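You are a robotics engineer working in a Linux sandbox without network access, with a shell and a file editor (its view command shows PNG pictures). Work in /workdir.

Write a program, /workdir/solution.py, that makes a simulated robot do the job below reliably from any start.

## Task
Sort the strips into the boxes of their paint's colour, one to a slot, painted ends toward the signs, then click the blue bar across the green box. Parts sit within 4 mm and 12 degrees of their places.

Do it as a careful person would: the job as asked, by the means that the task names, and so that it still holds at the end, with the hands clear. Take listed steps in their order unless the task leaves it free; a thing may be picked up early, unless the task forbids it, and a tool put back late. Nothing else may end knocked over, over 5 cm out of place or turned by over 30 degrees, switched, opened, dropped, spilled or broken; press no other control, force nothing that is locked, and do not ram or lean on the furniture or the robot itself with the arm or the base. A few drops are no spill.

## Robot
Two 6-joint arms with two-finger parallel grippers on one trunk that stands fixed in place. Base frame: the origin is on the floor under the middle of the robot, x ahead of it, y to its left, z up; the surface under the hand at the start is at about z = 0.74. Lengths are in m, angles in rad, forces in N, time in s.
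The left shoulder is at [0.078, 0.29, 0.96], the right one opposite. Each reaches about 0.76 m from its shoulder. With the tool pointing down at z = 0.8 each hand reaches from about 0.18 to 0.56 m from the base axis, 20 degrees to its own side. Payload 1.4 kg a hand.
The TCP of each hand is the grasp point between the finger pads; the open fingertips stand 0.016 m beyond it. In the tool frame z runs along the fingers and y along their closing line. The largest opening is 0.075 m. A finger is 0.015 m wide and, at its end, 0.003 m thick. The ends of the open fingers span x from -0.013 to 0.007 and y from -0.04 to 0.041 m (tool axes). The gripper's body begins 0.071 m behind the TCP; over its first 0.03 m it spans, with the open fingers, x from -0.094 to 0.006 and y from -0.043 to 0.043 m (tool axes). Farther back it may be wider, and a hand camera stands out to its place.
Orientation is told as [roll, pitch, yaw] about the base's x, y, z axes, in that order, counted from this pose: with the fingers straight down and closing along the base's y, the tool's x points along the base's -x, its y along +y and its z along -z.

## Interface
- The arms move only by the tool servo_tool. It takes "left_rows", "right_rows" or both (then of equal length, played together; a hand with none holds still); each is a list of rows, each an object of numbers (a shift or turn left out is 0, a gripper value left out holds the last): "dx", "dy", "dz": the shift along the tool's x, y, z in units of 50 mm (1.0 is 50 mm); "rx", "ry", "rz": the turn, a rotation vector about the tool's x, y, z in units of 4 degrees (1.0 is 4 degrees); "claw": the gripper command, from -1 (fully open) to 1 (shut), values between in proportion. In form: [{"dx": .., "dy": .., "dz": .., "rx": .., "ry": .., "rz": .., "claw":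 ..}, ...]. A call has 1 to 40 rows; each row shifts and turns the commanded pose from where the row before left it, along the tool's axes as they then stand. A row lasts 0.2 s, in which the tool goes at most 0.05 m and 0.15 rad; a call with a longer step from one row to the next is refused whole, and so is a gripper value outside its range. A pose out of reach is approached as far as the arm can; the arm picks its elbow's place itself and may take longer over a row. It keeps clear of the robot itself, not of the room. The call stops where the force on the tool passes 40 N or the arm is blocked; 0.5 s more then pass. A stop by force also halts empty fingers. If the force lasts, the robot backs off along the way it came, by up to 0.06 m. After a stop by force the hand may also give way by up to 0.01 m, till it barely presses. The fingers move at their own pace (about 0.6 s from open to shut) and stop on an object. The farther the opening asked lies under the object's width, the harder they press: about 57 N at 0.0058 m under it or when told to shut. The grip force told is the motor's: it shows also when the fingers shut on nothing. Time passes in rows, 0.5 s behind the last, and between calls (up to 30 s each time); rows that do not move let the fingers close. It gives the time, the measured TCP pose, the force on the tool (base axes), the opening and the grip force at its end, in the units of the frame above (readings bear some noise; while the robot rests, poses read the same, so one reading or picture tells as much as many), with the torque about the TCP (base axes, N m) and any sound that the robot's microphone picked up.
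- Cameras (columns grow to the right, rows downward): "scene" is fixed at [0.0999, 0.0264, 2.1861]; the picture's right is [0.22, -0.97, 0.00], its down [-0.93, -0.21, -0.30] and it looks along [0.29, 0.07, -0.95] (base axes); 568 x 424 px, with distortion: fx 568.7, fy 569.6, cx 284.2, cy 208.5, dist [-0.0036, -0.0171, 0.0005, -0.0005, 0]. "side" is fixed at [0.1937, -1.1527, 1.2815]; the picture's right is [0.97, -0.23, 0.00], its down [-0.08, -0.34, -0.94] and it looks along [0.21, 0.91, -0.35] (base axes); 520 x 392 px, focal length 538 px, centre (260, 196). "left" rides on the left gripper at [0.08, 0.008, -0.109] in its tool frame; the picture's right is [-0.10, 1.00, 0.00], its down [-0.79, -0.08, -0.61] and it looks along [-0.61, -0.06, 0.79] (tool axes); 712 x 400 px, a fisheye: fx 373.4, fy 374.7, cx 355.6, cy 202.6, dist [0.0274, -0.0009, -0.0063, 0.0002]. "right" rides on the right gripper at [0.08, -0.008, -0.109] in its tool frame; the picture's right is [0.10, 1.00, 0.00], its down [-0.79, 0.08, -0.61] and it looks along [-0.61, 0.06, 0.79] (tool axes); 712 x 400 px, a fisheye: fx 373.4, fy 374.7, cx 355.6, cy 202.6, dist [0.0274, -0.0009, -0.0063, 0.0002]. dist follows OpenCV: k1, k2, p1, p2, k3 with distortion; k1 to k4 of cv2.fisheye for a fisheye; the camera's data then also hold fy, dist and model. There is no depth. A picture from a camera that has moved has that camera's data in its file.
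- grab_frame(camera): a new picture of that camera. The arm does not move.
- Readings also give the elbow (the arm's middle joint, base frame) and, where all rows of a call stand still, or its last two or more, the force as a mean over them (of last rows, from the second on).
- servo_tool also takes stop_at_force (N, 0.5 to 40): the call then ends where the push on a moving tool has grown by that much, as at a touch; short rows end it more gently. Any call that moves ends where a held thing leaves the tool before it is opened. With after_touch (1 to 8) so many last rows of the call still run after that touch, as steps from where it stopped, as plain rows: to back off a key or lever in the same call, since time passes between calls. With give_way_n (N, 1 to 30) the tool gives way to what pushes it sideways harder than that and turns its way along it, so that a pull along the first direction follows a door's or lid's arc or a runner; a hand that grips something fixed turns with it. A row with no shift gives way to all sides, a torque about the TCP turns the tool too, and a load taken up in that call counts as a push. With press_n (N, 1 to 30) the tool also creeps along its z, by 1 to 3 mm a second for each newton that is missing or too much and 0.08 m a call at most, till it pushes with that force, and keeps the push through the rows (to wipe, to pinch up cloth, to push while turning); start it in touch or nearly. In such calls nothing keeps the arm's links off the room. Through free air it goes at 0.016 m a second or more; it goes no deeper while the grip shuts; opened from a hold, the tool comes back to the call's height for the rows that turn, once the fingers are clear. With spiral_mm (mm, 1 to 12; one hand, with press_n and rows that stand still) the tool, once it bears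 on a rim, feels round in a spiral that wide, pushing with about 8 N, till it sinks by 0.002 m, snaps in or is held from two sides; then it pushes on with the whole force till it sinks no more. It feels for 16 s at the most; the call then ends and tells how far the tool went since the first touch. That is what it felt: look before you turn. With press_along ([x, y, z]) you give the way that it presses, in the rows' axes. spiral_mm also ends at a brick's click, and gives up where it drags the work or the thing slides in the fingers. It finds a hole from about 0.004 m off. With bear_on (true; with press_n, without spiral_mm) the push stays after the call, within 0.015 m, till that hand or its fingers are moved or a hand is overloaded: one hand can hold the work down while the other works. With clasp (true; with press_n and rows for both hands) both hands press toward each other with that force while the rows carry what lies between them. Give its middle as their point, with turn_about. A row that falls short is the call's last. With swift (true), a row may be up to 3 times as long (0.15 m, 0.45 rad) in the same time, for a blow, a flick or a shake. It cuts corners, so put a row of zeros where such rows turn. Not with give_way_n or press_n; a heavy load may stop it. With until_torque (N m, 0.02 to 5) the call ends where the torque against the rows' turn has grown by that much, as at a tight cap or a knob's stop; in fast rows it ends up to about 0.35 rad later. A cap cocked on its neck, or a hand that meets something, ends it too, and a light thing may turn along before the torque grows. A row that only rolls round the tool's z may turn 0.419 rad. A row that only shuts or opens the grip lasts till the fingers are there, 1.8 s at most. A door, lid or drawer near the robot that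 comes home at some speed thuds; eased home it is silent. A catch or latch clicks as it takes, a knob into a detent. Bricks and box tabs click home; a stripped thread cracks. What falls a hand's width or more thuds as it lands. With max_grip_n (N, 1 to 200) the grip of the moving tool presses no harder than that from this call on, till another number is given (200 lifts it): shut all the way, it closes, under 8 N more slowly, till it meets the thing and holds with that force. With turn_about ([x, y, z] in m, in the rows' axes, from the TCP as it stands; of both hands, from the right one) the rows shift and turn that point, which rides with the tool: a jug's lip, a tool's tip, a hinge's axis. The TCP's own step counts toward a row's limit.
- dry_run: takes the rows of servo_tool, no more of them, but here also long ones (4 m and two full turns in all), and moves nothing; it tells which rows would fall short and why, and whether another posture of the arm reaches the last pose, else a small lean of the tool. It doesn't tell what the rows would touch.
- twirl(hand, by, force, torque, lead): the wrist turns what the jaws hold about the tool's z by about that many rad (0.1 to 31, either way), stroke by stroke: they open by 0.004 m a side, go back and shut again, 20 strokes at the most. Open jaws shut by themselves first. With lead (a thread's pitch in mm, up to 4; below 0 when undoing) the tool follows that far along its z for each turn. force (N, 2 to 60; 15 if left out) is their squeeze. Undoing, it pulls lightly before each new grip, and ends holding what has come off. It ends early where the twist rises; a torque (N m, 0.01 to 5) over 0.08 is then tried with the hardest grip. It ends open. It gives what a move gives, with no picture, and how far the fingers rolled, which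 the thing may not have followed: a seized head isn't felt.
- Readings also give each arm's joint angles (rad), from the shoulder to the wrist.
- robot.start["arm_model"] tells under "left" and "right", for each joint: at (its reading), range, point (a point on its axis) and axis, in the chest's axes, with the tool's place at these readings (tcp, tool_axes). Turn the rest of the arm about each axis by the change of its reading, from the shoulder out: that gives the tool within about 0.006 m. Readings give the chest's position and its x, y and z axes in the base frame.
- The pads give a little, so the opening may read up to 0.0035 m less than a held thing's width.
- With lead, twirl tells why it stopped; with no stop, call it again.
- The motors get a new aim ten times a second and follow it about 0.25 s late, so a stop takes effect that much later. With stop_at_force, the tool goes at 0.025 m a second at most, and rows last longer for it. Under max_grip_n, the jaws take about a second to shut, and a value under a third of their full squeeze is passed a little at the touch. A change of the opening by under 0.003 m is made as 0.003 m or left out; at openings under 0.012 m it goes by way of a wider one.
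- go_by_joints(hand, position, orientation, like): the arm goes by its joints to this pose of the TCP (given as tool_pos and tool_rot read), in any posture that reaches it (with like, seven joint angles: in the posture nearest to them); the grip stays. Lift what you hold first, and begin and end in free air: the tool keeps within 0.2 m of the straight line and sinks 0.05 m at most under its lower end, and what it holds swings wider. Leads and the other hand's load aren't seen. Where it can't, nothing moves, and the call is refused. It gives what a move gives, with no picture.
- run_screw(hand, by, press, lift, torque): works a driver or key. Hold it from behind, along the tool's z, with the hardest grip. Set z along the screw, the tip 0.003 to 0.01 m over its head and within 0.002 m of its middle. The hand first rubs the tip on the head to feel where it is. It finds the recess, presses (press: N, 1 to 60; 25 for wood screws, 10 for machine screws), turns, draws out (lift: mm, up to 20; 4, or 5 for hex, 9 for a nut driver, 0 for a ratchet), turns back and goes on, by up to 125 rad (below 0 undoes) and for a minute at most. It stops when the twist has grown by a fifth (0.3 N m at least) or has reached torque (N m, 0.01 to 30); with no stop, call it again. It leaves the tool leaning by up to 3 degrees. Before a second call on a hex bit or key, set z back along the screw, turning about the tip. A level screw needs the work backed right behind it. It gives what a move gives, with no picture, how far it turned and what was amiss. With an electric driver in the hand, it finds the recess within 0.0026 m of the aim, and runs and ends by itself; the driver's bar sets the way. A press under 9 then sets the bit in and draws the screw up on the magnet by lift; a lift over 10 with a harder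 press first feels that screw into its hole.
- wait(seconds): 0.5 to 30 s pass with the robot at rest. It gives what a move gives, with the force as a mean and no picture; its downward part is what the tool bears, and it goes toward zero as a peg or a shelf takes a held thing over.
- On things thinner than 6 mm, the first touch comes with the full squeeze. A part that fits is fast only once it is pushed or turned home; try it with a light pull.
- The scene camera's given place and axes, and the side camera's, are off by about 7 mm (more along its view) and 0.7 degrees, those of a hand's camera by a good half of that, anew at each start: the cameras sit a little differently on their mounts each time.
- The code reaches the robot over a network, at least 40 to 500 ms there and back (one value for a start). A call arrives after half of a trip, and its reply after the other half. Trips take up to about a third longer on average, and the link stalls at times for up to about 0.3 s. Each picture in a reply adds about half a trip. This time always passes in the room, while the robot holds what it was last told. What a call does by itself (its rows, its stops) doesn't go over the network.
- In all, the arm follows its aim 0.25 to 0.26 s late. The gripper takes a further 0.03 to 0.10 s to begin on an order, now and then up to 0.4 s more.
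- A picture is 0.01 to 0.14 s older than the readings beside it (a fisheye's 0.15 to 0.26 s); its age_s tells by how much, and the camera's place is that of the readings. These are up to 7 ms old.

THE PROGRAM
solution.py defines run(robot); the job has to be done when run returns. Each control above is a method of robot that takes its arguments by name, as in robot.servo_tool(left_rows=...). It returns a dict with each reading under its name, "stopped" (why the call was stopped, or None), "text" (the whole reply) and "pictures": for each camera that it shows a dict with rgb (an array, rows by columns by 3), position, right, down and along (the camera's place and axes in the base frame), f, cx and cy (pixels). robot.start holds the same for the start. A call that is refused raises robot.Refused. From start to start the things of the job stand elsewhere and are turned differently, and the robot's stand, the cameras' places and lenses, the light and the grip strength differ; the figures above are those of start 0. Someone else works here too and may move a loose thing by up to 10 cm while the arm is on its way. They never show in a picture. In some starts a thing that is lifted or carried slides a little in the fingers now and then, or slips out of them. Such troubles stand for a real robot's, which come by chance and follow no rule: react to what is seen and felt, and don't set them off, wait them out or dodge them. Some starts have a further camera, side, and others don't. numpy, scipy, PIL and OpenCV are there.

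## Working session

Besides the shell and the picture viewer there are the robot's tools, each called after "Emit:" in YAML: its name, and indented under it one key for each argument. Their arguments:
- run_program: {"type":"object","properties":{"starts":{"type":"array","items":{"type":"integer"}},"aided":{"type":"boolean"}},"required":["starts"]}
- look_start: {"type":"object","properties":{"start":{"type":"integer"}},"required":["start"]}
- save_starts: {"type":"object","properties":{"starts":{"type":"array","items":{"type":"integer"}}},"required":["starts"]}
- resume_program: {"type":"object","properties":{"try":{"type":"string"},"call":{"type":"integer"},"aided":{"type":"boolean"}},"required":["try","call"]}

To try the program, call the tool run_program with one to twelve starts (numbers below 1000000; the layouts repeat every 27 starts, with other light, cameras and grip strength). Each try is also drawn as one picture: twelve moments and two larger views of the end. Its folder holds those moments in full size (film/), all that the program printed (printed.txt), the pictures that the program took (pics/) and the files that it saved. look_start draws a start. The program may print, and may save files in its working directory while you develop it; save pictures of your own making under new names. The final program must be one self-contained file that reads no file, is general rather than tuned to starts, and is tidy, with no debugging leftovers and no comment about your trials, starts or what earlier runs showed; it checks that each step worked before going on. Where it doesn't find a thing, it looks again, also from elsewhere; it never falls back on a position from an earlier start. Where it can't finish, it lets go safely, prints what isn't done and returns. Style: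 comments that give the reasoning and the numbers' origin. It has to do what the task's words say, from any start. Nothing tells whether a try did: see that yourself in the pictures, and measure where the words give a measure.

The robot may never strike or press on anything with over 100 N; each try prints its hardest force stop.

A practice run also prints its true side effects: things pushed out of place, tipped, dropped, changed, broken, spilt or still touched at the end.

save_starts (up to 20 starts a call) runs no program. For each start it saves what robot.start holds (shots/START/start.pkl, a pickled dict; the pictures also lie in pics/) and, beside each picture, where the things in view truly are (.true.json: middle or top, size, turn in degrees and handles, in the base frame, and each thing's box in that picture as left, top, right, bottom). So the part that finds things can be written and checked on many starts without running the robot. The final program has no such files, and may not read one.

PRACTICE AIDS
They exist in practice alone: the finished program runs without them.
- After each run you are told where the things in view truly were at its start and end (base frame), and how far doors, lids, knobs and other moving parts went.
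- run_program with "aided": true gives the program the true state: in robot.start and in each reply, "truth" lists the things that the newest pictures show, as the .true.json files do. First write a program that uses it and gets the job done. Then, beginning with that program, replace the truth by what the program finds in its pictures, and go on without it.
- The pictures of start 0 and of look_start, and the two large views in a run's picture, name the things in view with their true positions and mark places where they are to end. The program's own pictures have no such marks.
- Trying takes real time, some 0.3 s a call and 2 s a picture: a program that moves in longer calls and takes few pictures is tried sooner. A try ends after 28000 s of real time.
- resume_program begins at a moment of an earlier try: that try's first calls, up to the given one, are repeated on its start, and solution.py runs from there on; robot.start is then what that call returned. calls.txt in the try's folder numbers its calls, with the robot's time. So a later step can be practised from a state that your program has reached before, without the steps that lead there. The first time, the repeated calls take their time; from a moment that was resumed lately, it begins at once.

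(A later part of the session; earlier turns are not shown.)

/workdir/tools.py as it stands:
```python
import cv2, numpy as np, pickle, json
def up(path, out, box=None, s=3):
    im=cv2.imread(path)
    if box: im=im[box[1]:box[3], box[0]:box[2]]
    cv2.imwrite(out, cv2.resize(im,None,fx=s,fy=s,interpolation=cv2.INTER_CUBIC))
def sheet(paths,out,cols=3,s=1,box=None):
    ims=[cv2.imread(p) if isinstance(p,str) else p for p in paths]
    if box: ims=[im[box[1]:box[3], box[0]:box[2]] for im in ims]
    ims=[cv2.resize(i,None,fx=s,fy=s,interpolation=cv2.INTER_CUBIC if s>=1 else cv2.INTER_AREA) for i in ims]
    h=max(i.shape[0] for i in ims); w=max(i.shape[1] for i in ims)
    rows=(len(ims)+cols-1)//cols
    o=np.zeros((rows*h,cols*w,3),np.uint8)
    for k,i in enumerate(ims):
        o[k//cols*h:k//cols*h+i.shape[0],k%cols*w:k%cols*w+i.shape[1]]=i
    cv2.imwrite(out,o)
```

Emit:
run_program:
  starts: [326,305,306,309,310,311,312]

```text
start 326: the program ran to its end; ended at 993 s after 600 calls; force stops 0; side effects: none; picture: runs/026_start326/film.png
truly, at the start (base frame, m): yellow-tipped strip middle [0.394, 0.449, 0.766], turned -70.0 degrees; green-tipped strip middle [0.402, 0.428, 0.766], turned -70.0 degrees; green-tipped strip middle [0.409, 0.407, 0.766], turned 110.0 degrees; yellow-tipped strip middle [0.416, 0.387, 0.766], turned -70.0 degrees; green-tipped strip middle [0.424, 0.366, 0.766], turned -70.0 degrees; yellow-tipped strip middle [0.431, 0.345, 0.766], turned 110.0 degrees; yellow-tipped strip middle [0.439, 0.325, 0.766], turned -70.0 degrees; green-tipped strip middle [0.446, 0.304, 0.766], turned -70.0 degrees; green-tipped strip middle [0.488, -0.242, 0.766], turned -82.0 degrees; red-tipped strip middle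 [0.491, -0.263, 0.766], turned 98.0 degrees; green-tipped strip middle [0.494, -0.285, 0.766], turned -82.0 degrees; green-tipped strip middle [0.497, -0.307, 0.766], turned -82.0 degrees; red-tipped strip middle [0.5, -0.329, 0.766], turned -82.0 degrees; red-tipped strip middle [0.503, -0.35, 0.766], turned -82.0 degrees; green-tipped strip middle [0.506, -0.372, 0.766], turned 98.0 degrees; red-tipped strip middle [0.509, -0.394, 0.766], turned -82.0 degrees
truly, at the end (base frame, m): yellow-tipped strip middle [0.51, 0.236, 0.766], turned -90.0 degrees; green-tipped strip middle [0.511, 0.117, 0.766], turned -90.0 degrees; green-tipped strip middle [0.511, 0.051, 0.766], turned -90.0 degrees; yellow-tipped strip middle [0.511, 0.214, 0.766], turned -90.0 degrees; green-tipped strip middle [0.511, 0.095, 0.766], turned -90.0 degrees; yellow-tipped strip middle [0.511, 0.17, 0.766], turned -90.0 degrees; yellow-tipped strip middle [0.511, 0.192, 0.766], turned -90.0 degrees; green-tipped strip middle [0.511, 0.073, 0.766], turned -90.0 degrees; green-tipped strip middle [0.51, -0.037, 0.766], turned -90.0 degrees; red-tipped strip middle [0.511, -0.09, 0.766], turned -90.0 degrees; green-tipped strip middle [0.511, -0.015, 0.766], turned -90.0 degrees; green-tipped strip middle [0.511, 0.007, 0.766], turned -90.0 degrees; red-tipped strip middle [0.509, -0.156, 0.766], turned -90.0 degrees; red-tipped strip middle [0.511, -0.134, 0.766], turned -90.0 degrees; green-tipped strip middle [0.511, 0.029, 0.766], turned -90.0 degrees; red-tipped strip middle [0.51, -0.112, 0.766], turned -90.0 degrees
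Done: 16 strips are in their slots and the bar has clicked in.

start 305: the program ran to its end; ended at 1047 s after 621 calls; force stops 0; side effects: none; picture: runs/026_start305/film.png
truly, at the start (base frame, m): yellow-tipped strip middle [0.451, 0.595, 0.766], turned -74.0 degrees; green-tipped strip middle [0.457, 0.574, 0.766], turned -74.0 degrees; green-tipped strip middle [0.463, 0.553, 0.766], turned 106.0 degrees; yellow-tipped strip middle [0.469, 0.532, 0.766], turned -74.0 degrees; green-tipped strip middle [0.475, 0.511, 0.766], turned -74.0 degrees; yellow-tipped strip middle [0.481, 0.49, 0.766], turned 106.0 degrees; yellow-tipped strip middle [0.487, 0.468, 0.766], turned -74.0 degrees; green-tipped strip middle [0.493, 0.447, 0.766], turned -74.0 degrees; green-tipped strip middle [0.558, -0.152, 0.766], turned -90.0 degrees; red-tipped strip middle [0.558, -0.174, 0.766], turned 90.0 degrees; green-tipped strip middle [0.559, -0.196, 0.766], turned -90.0 degrees; green-tipped strip middle [0.559, -0.218, 0.766], turned -90.0 degrees; red-tipped strip middle [0.559, -0.24, 0.766], turned -90.0 degrees; red-tipped strip middle [0.559, -0.262, 0.766], turned -90.0 degrees; green-tipped strip middle [0.559, -0.284, 0.766], turned 90.0 degrees; red-tipped strip middle [0.559, -0.306, 0.766], turned -90.0 degrees
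truly, at the end (base frame, m): yellow-tipped strip middle [0.51, 0.336, 0.766], turned -90.0 degrees; green-tipped strip middle [0.512, 0.217, 0.766], turned -90.0 degrees; green-tipped strip middle [0.511, 0.15, 0.766], turned -90.0 degrees; yellow-tipped strip middle [0.509, 0.314, 0.766], turned -90.0 degrees; green-tipped strip middle [0.511, 0.195, 0.766], turned -90.0 degrees; yellow-tipped strip middle [0.51, 0.27, 0.766], turned -90.0 degrees; yellow-tipped strip middle [0.509, 0.292, 0.766], turned -90.0 degrees; green-tipped strip middle [0.511, 0.173, 0.766], turned -90.0 degrees; green-tipped strip middle [0.509, 0.062, 0.766], turned -90.0 degrees; red-tipped strip middle [0.51, 0.01, 0.766], turned -90.0 degrees; green-tipped strip middle [0.51, 0.085, 0.766], turned -90.0 degrees; green-tipped strip middle [0.51, 0.107, 0.766], turned -90.0 degrees; red-tipped strip middle [0.509, -0.056, 0.766], turned -90.0 degrees; red-tipped strip middle [0.51, -0.034, 0.766], turned -90.0 degrees; green-tipped strip middle [0.511, 0.129, 0.766], turned -90.0 degrees; red-tipped strip middle [0.51, -0.012, 0.766], turned -90.0 degrees
Done: 16 strips are in their slots and the bar has clicked in.

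start 306: the program ran to its end; ended at 1124 s after 708 calls; force stops 0; side effects: none; picture: runs/026_start306/film.png
truly, at the start (base frame, m): yellow-tipped strip middle [0.525, 0.527, 0.766], turned -109.0 degrees; green-tipped strip middle [0.518, 0.506, 0.766], turned -109.0 degrees; green-tipped strip middle [0.511, 0.485, 0.766], turned 71.0 degrees; yellow-tipped strip middle [0.504, 0.465, 0.766], turned -109.0 degrees; green-tipped strip middle [0.497, 0.444, 0.766], turned -109.0 degrees; yellow-tipped strip middle [0.489, 0.423, 0.766], turned 71.0 degrees; yellow-tipped strip middle [0.482, 0.402, 0.766], turned -109.0 degrees; green-tipped strip middle [0.475, 0.381, 0.766], turned -109.0 degrees; green-tipped strip middle [0.485, -0.224, 0.766], turned -67.0 degrees; red-tipped strip middle [0.493, -0.244, 0.766], turned 113.0 degrees; green-tipped strip middle [0.502, -0.264, 0.766], turned -67.0 degrees; green-tipped strip middle [0.511, -0.285, 0.766], turned -67.0 degrees; red-tipped strip middle [0.519, -0.305, 0.766], turned -67.0 degrees; red-tipped strip middle [0.528, -0.325, 0.766], turned -67.0 degrees; green-tipped strip middle [0.537, -0.345, 0.766], turned 113.0 degrees; red-tipped strip middle [0.545, -0.366, 0.766], turned -67.0 degrees
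truly, at the end (base frame, m): yellow-tipped strip middle [0.511, 0.286, 0.766], turned -90.0 degrees; green-tipped strip middle [0.511, 0.167, 0.766], turned -90.0 degrees; green-tipped strip middle [0.511, 0.101, 0.766], turned -90.0 degrees; yellow-tipped strip middle [0.511, 0.264, 0.766], turned -90.0 degrees; green-tipped strip middle [0.511, 0.145, 0.766], turned -90.0 degrees; yellow-tipped strip middle [0.512, 0.22, 0.766], turned -90.0 degrees; yellow-tipped strip middle [0.511, 0.242, 0.766], turned -90.0 degrees; green-tipped strip middle [0.51, 0.123, 0.766], turned -90.0 degrees; green-tipped strip middle [0.509, 0.013, 0.766], turned -90.0 degrees; red-tipped strip middle [0.511, -0.04, 0.766], turned -90.0 degrees; green-tipped strip middle [0.51, 0.035, 0.766], turned -90.0 degrees; green-tipped strip middle [0.509, 0.057, 0.766], turned -90.0 degrees; red-tipped strip middle [0.511, -0.106, 0.766], turned -90.0 degrees; red-tipped strip middle [0.511, -0.084, 0.766], turned -90.0 degrees; green-tipped strip middle [0.51, 0.079, 0.766], turned -90.0 degrees; red-tipped strip middle [0.51, -0.062, 0.766], turned -90.0 degrees
Done: 16 strips are in their slots and the bar has clicked in.

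start 309: the program ran to its end; ended at 853 s after 647 calls; force stops 0; side effects: none; picture: runs/026_start309/film.png
truly, at the start (base frame, m): yellow-tipped strip middle [0.498, 0.498, 0.766], turned -86.0 degrees; green-tipped strip middle [0.499, 0.476, 0.766], turned -86.0 degrees; green-tipped strip middle [0.501, 0.454, 0.766], turned 94.0 degrees; yellow-tipped strip middle [0.502, 0.432, 0.766], turned -86.0 degrees; green-tipped strip middle [0.503, 0.41, 0.766], turned -86.0 degrees; yellow-tipped strip middle [0.505, 0.388, 0.766], turned 94.0 degrees; yellow-tipped strip middle [0.506, 0.366, 0.766], turned -86.0 degrees; green-tipped strip middle [0.507, 0.345, 0.766], turned -86.0 degrees; green-tipped strip middle [0.412, -0.192, 0.766], turned -73.0 degrees; red-tipped strip middle [0.419, -0.213, 0.766], turned 107.0 degrees; green-tipped strip middle [0.425, -0.234, 0.766], turned -73.0 degrees; green-tipped strip middle [0.432, -0.255, 0.766], turned -73.0 degrees; red-tipped strip middle [0.438, -0.276, 0.766], turned -73.0 degrees; red-tipped strip middle [0.445, -0.297, 0.766], turned -73.0 degrees; green-tipped strip middle [0.452, -0.318, 0.766], turned 107.0 degrees; red-tipped strip middle [0.458, -0.339, 0.766], turned -73.0 degrees
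truly, at the end (base frame, m): yellow-tipped strip middle [0.561, 0.286, 0.766], turned -90.0 degrees; green-tipped strip middle [0.561, 0.167, 0.766], turned -90.0 degrees; green-tipped strip middle [0.559, 0.101, 0.766], turned -90.0 degrees; yellow-tipped strip middle [0.561, 0.264, 0.766], turned -90.0 degrees; green-tipped strip middle [0.561, 0.145, 0.766], turned -90.0 degrees; yellow-tipped strip middle [0.56, 0.22, 0.766], turned -90.0 degrees; yellow-tipped strip middle [0.56, 0.242, 0.766], turned -90.0 degrees; green-tipped strip middle [0.56, 0.123, 0.766], turned -90.0 degrees; green-tipped strip middle [0.559, 0.013, 0.766], turned -90.0 degrees; red-tipped strip middle [0.56, -0.04, 0.766], turned -90.0 degrees; green-tipped strip middle [0.559, 0.035, 0.766], turned -90.0 degrees; green-tipped strip middle [0.559, 0.057, 0.766], turned -90.0 degrees; red-tipped strip middle [0.559, -0.106, 0.766], turned -90.0 degrees; red-tipped strip middle [0.56, -0.084, 0.766], turned -90.0 degrees; green-tipped strip middle [0.56, 0.079, 0.766], turned -90.0 degrees; red-tipped strip middle [0.56, -0.062, 0.766], turned -90.0 degrees
Done: 16 strips are in their slots and the bar has clicked in.

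start 310: the program ran to its end; ended at 943 s after 572 calls; force stops 0; side effects: none; picture: runs/026_start310/film.png
truly, at the start (base frame, m): yellow-tipped strip middle [0.476, 0.472, 0.766], turned -92.0 degrees; green-tipped strip middle [0.475, 0.451, 0.766], turned -92.0 degrees; green-tipped strip middle [0.475, 0.429, 0.766], turned 88.0 degrees; yellow-tipped strip middle [0.474, 0.407, 0.766], turned -92.0 degrees; green-tipped strip middle [0.473, 0.385, 0.766], turned -92.0 degrees; yellow-tipped strip middle [0.472, 0.363, 0.766], turned 88.0 degrees; yellow-tipped strip middle [0.472, 0.341, 0.766], turned -92.0 degrees; green-tipped strip middle [0.471, 0.319, 0.766], turned -92.0 degrees; green-tipped strip middle [0.541, -0.275, 0.766], turned -70.0 degrees; red-tipped strip middle [0.548, -0.296, 0.766], turned 110.0 degrees; green-tipped strip middle [0.556, -0.316, 0.766], turned -70.0 degrees; green-tipped strip middle [0.563, -0.337, 0.766], turned -70.0 degrees; red-tipped strip middle [0.571, -0.358, 0.766], turned -70.0 degrees; red-tipped strip middle [0.578, -0.379, 0.766], turned -70.0 degrees; green-tipped strip middle [0.586, -0.399, 0.766], turned 110.0 degrees; red-tipped strip middle [0.593, -0.42, 0.766], turned -70.0 degrees
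truly, at the end (base frame, m): yellow-tipped strip middle [0.511, 0.236, 0.766], turned -90.0 degrees; green-tipped strip middle [0.511, 0.117, 0.766], turned -90.0 degrees; green-tipped strip middle [0.511, 0.051, 0.766], turned -90.0 degrees; yellow-tipped strip middle [0.512, 0.214, 0.766], turned -90.0 degrees; green-tipped strip middle [0.509, 0.095, 0.766], turned -90.0 degrees; yellow-tipped strip middle [0.511, 0.17, 0.766], turned -90.0 degrees; yellow-tipped strip middle [0.511, 0.191, 0.766], turned -90.0 degrees; green-tipped strip middle [0.511, 0.073, 0.766], turned -90.0 degrees; green-tipped strip middle [0.511, -0.037, 0.766], turned -90.0 degrees; red-tipped strip middle [0.511, -0.09, 0.766], turned -90.0 degrees; green-tipped strip middle [0.509, -0.015, 0.766], turned -90.0 degrees; green-tipped strip middle [0.511, 0.007, 0.766], turned -90.0 degrees; red-tipped strip middle [0.509, -0.156, 0.766], turned -90.0 degrees; red-tipped strip middle [0.51, -0.134, 0.766], turned -90.0 degrees; green-tipped strip middle [0.509, 0.028, 0.766], turned -90.0 degrees; red-tipped strip middle [0.51, -0.112, 0.766], turned -90.0 degrees
Done: 16 strips are in their slots and the bar has clicked in.

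start 311: the program ran to its end; ended at 906 s after 669 calls; force stops 0; side effects: none; picture: runs/026_start311/film.png
truly, at the start (base frame, m): yellow-tipped strip middle [0.424, 0.45, 0.766], turned -57.0 degrees; green-tipped strip middle [0.436, 0.431, 0.766], turned -57.0 degrees; green-tipped strip middle [0.448, 0.413, 0.766], turned 123.0 degrees; yellow-tipped strip middle [0.46, 0.394, 0.766], turned -57.0 degrees; green-tipped strip middle [0.472, 0.376, 0.766], turned -57.0 degrees; yellow-tipped strip middle [0.483, 0.358, 0.766], turned 123.0 degrees; yellow-tipped strip middle [0.495, 0.339, 0.766], turned -57.0 degrees; green-tipped strip middle [0.507, 0.321, 0.766], turned -57.0 degrees; green-tipped strip middle [0.569, -0.243, 0.766], turned -80.0 degrees; red-tipped strip middle [0.573, -0.264, 0.766], turned 100.0 degrees; green-tipped strip middle [0.577, -0.286, 0.766], turned -80.0 degrees; green-tipped strip middle [0.581, -0.308, 0.766], turned -80.0 degrees; red-tipped strip middle [0.585, -0.329, 0.766], turned -80.0 degrees; red-tipped strip middle [0.589, -0.351, 0.766], turned -80.0 degrees; green-tipped strip middle [0.592, -0.373, 0.766], turned 100.0 degrees; red-tipped strip middle [0.596, -0.394, 0.766], turned -80.0 degrees
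truly, at the end (base frame, m): yellow-tipped strip middle [0.559, 0.236, 0.766], turned -90.0 degrees; green-tipped strip middle [0.559, 0.117, 0.766], turned -90.0 degrees; green-tipped strip middle [0.559, 0.051, 0.766], turned -90.0 degrees; yellow-tipped strip middle [0.56, 0.214, 0.766], turned -90.0 degrees; green-tipped strip middle [0.559, 0.095, 0.766], turned -90.0 degrees; yellow-tipped strip middle [0.559, 0.17, 0.766], turned -90.0 degrees; yellow-tipped strip middle [0.561, 0.192, 0.766], turned -90.0 degrees; green-tipped strip middle [0.56, 0.073, 0.766], turned -90.0 degrees; green-tipped strip middle [0.559, -0.037, 0.766], turned -90.0 degrees; red-tipped strip middle [0.561, -0.09, 0.766], turned -90.0 degrees; green-tipped strip middle [0.559, -0.015, 0.766], turned -90.0 degrees; green-tipped strip middle [0.56, 0.007, 0.766], turned -90.0 degrees; red-tipped strip middle [0.561, -0.156, 0.766], turned -90.0 degrees; red-tipped strip middle [0.56, -0.134, 0.766], turned -90.0 degrees; green-tipped strip middle [0.559, 0.029, 0.766], turned -90.0 degrees; red-tipped strip middle [0.559, -0.112, 0.766], turned -90.0 degrees
Done: 16 strips are in their slots and the bar has clicked in.

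start 312: the program ran to its end; ended at 1084 s after 700 calls; force stops 0; side effects: none; picture: runs/026_start312/film.png
truly, at the start (base frame, m): yellow-tipped strip middle [0.458, 0.401, 0.766], turned -73.0 degrees; green-tipped strip middle [0.464, 0.38, 0.766], turned -73.0 degrees; green-tipped strip middle [0.471, 0.359, 0.766], turned 107.0 degrees; yellow-tipped strip middle [0.477, 0.338, 0.766], turned -73.0 degrees; green-tipped strip middle [0.484, 0.317, 0.766], turned -73.0 degrees; yellow-tipped strip middle [0.491, 0.296, 0.766], turned 107.0 degrees; yellow-tipped strip middle [0.497, 0.275, 0.766], turned -73.0 degrees; green-tipped strip middle [0.504, 0.254, 0.766], turned -73.0 degrees; green-tipped strip middle [0.596, -0.348, 0.766], turned -113.0 degrees; red-tipped strip middle [0.588, -0.369, 0.766], turned 67.0 degrees; green-tipped strip middle [0.579, -0.389, 0.766], turned -113.0 degrees; green-tipped strip middle [0.571, -0.409, 0.766], turned -113.0 degrees; red-tipped strip middle [0.562, -0.43, 0.766], turned -113.0 degrees; red-tipped strip middle [0.554, -0.45, 0.766], turned -113.0 degrees; green-tipped strip middle [0.545, -0.47, 0.766], turned 67.0 degrees; red-tipped strip middle [0.537, -0.49, 0.766], turned -113.0 degrees
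truly, at the end (base frame, m): yellow-tipped strip middle [0.51, 0.136, 0.766], turned -90.0 degrees; green-tipped strip middle [0.511, 0.017, 0.766], turned -90.0 degrees; green-tipped strip middle [0.509, -0.049, 0.766], turned -90.0 degrees; yellow-tipped strip middle [0.512, 0.114, 0.766], turned -90.0 degrees; green-tipped strip middle [0.51, -0.005, 0.766], turned -90.0 degrees; yellow-tipped strip middle [0.51, 0.07, 0.766], turned -90.0 degrees; yellow-tipped strip middle [0.511, 0.092, 0.766], turned -90.0 degrees; green-tipped strip middle [0.511, -0.027, 0.766], turned -90.0 degrees; green-tipped strip middle [0.509, -0.137, 0.766], turned -90.0 degrees; red-tipped strip middle [0.511, -0.19, 0.766], turned -90.0 degrees; green-tipped strip middle [0.51, -0.115, 0.766], turned -90.0 degrees; green-tipped strip middle [0.509, -0.093, 0.766], turned -90.0 degrees; red-tipped strip middle [0.51, -0.256, 0.766], turned -90.0 degrees; red-tipped strip middle [0.51, -0.234, 0.766], turned -90.0 degrees; green-tipped strip middle [0.51, -0.071, 0.766], turned -90.0 degrees; red-tipped strip middle [0.509, -0.213, 0.766], turned -90.0 degrees
Done: 16 strips are in their slots and the bar has clicked in.
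```

```bash
cd /workdir && ls && wc -l src/*.py && cat dev/s.sh && dev/s.sh 026
```

```text
build.sh
dev
old
pics
runs
shots
solution.py
src
start0
tools.py
v
  129 src/a_geo.py
  305 src/b_vision.py
  201 src/c_shapes.py
  213 src/d_arm.py
  271 src/e_job.py
  239 src/f_strips.py
  317 src/g_bar.py
   22 src/h_run.py
 1697 total
#!/bin/bash
# summary of a batch
for d in /workdir/runs/$1_*; do echo "== $(basename $d) strips $(grep -c '=====' $d/notes.txt) seated $(grep -c 'seated' $d/notes.txt) min $(grep seated $d/notes.txt | awk '{print $4}' | sort -n | head -1) end $(tail -1 $d/notes.txt | cut -c1-60)"; grep -E 'TROUBLE|STOP|SOUND|Error|Trouble:|Moved:|Dropped:' $d/notes.txt | tr -s ' ' | cut -c1-130 | head -${2:-12}; done
== 026_start305 strips 16 seated 16 min 0.96 end [167 1039] press -9.95 [521.86 136.79 803.77] [-2.8  0.7 22.
[153 896] TROUBLE Moved('the bar is not where it was')
[167 1039] SOUND heard snap
== 026_start306 strips 16 seated 16 min 0.95 end [185 1116] press -12.6 [506.29 103.04 805.04] [-4.4  1.5 24.
[26 126] TROUBLE Trouble('the strip has moved in the fingers')
[31 172] TROUBLE Trouble('the strip has moved in the fingers')
[54 312] TROUBLE Moved('the strip is not between the fingers')
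[185 1116] SOUND heard snap
== 026_start309 strips 16 seated 16 min 0.93 end [174 846] press -12.94 [551.6   82.83 802.66] [-3.5  2.  22.
[66 286] TROUBLE Trouble('the strip has moved in the fingers')
[130 599] TROUBLE Trouble('the strip has moved in the fingers')
[174 846] SOUND heard snap
== 026_start310 strips 16 seated 16 min 0.97 end [153 935] press -10.76 [515.18  39.59 804.12] [-3.9  1.8 23.
[146 864] STOP stopped in row 21 (left hand): the held thing left the tool; the commanded pose is now the measured one []
[146 864] TROUBLE Dropped('the left hand is empty')
[153 935] SOUND heard snap
== 026_start311 strips 16 seated 16 min 0.99 end [183 898] press -12.15 [558.3   30.22 802.35] [-5.9  2.9 26.
[105 482] TROUBLE Trouble('the strip has moved in the fingers')
[183 898] SOUND heard snap
== 026_start312 strips 16 seated 16 min 0.92 end [182 1076] press -11.1 [514.67 -63.12 803.23] [-2.4 -2.2 22.
[88 442] TROUBLE Trouble('the strip has moved in the fingers')
[94 493] TROUBLE Trouble('the strip has moved in the fingers')
[172 996] TROUBLE Moved('the bar is not where it was')
[182 1076] SOUND heard snap
== 026_start326 strips 16 seated 16 min 0.93 end [160 985] press -13.64 [514.08  52.   803.76] [-5.6  3.2 22.
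[153 915] STOP stopped in row 5 (left hand): the held thing left the tool; the commanded pose is now the measured one []
[153 915] TROUBLE Dropped('the left hand is empty')
[160 985] SOUND heard snap
```

```bash
cd /workdir && cat dev/fin.py && python dev/fin.py 026; cat dev/wrap.py; cat build.sh
```

```text
"""fin.py RUN: the last scene pictures of a batch, cut to the boxes"""
import sys,glob;sys.path+=['/workdir','/workdir/dev']
import cv2,numpy as np
from tools import sheet
ims=[]
for d in sorted(glob.glob(f'/workdir/runs/{sys.argv[1]}_*')):
    f=sorted(glob.glob(d+'/pics/*scene.png'),key=lambda s:int(s.split('/')[-1].split('_')[0]))[-1];im=cv2.imread(f)
    h=cv2.cvtColor(im,cv2.COLOR_BGR2HSV);m=((h[...,0]>50)&(h[...,0]<85)&(h[...,1]>70)).astype(np.float32)
    y,x=np.unravel_index(np.argmax(cv2.blur(m,(60,60))),m.shape);im=np.pad(im,((110,110),(130,130),(0,0)))[y:y+220,x:x+260]
    im=cv2.resize((255*(im/255.)**.75).astype(np.uint8),None,fx=1.9,fy=1.9,interpolation=cv2.INTER_CUBIC);cv2.putText(im,d.split('start')[-1],(4,20),0,.7,(255,0,255),2);ims.append(im)
sheet(ims,'/workdir/v/a.png',3 if len(ims)>4 else 2,1)


# ---- development wrapper
import pickle as _pk, traceback as _tb
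np.set_printoptions(precision=4, suppress=True, linewidth=200)
_LOG = []
_TXT = []
def note(*a):
    _TXT.append('[%d %.0f] ' % (_Proxy.npic, _Proxy.time) + ' '.join(str(np.round(x, 2)) if isinstance(x, (np.ndarray, float, np.floating)) else str(x) for x in a))
class _Proxy:
    npic = 0; time = 0
    def __init__(s, r):
        s._r = r; s.start = r.start; s.Refused = r.Refused; _LOG.append(('start', {}, r.start))
    def __getattr__(s, n):
        f = getattr(s._r, n)
        def g(**k):
            r = f(**k); d = dict(r)
            if d.get('pictures'):
                _Proxy.npic += 1
                d['pictures'] = {c: dict(p, rgb=cv2.imencode('.png', p['rgb'])[1]) for c, p in d['pictures'].items()}
            _Proxy.time = r.get('time', _Proxy.time)
            if r.get('stopped') or 'out of reach' in r.get('text', ''): note('STOP', r.get('stopped'), [l for l in r['text'].split('\n') if 'reach' in l])
            for key in r:
                if 'sound' in key or 'hear' in key: note('SOUND', key, r[key])
            if n == 'servo_tool':
                extra = [l for l in r['text'].split('\n') if not l.startswith(('left_', 'right_', 'time', 'chest')) and 'joints allow' not in l]
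                if extra: note('TEXT', str(extra)[:300])
            _LOG.append((n, k, d)); return r
        return g
_FITS = []
_fit, _see_bar = fit, see_bar
def _keep(view, rows, guess, doubt, r):
    _FITS.append(dict(pic=_Proxy.npic, camera=view.camera, blind=np.packbits(view.blind), screens=view.screens, rows=rows, guess=guess, doubt=doubt, frame=r[0], share=r[1])); return r
def fit(view, shape, guess, doubt):
    r = _fit(view, shape, guess, doubt)
    return r if len(shape.rows) == _BAR_ROWS else _keep(view, len(shape.rows), guess, doubt, r)
_BAR_ROWS = len(bar_shape().rows)
def see_bar(view, guess, doubt):
    return _keep(view, _BAR_ROWS, guess, doubt, _see_bar(view, guess, doubt))
_run = run
def run(robot):
    try:
        _run(_Proxy(robot))
    except BaseException:
        note(_tb.format_exc()); print(_tb.format_exc()[-600:])
    finally:
        open('notes.txt', 'w').write('\n'.join(_TXT) + '\n'); _pk.dump(_LOG, open('log.pkl', 'wb')); _pk.dump(_FITS, open('fits.pkl', 'wb'))
#!/bin/bash
# build.sh [extra files]: the source parts plus the logging wrapper
cd /workdir; cat src/[a-z]_*.py "$@" dev/wrap.py > solution.py; python -c "import solution"
```

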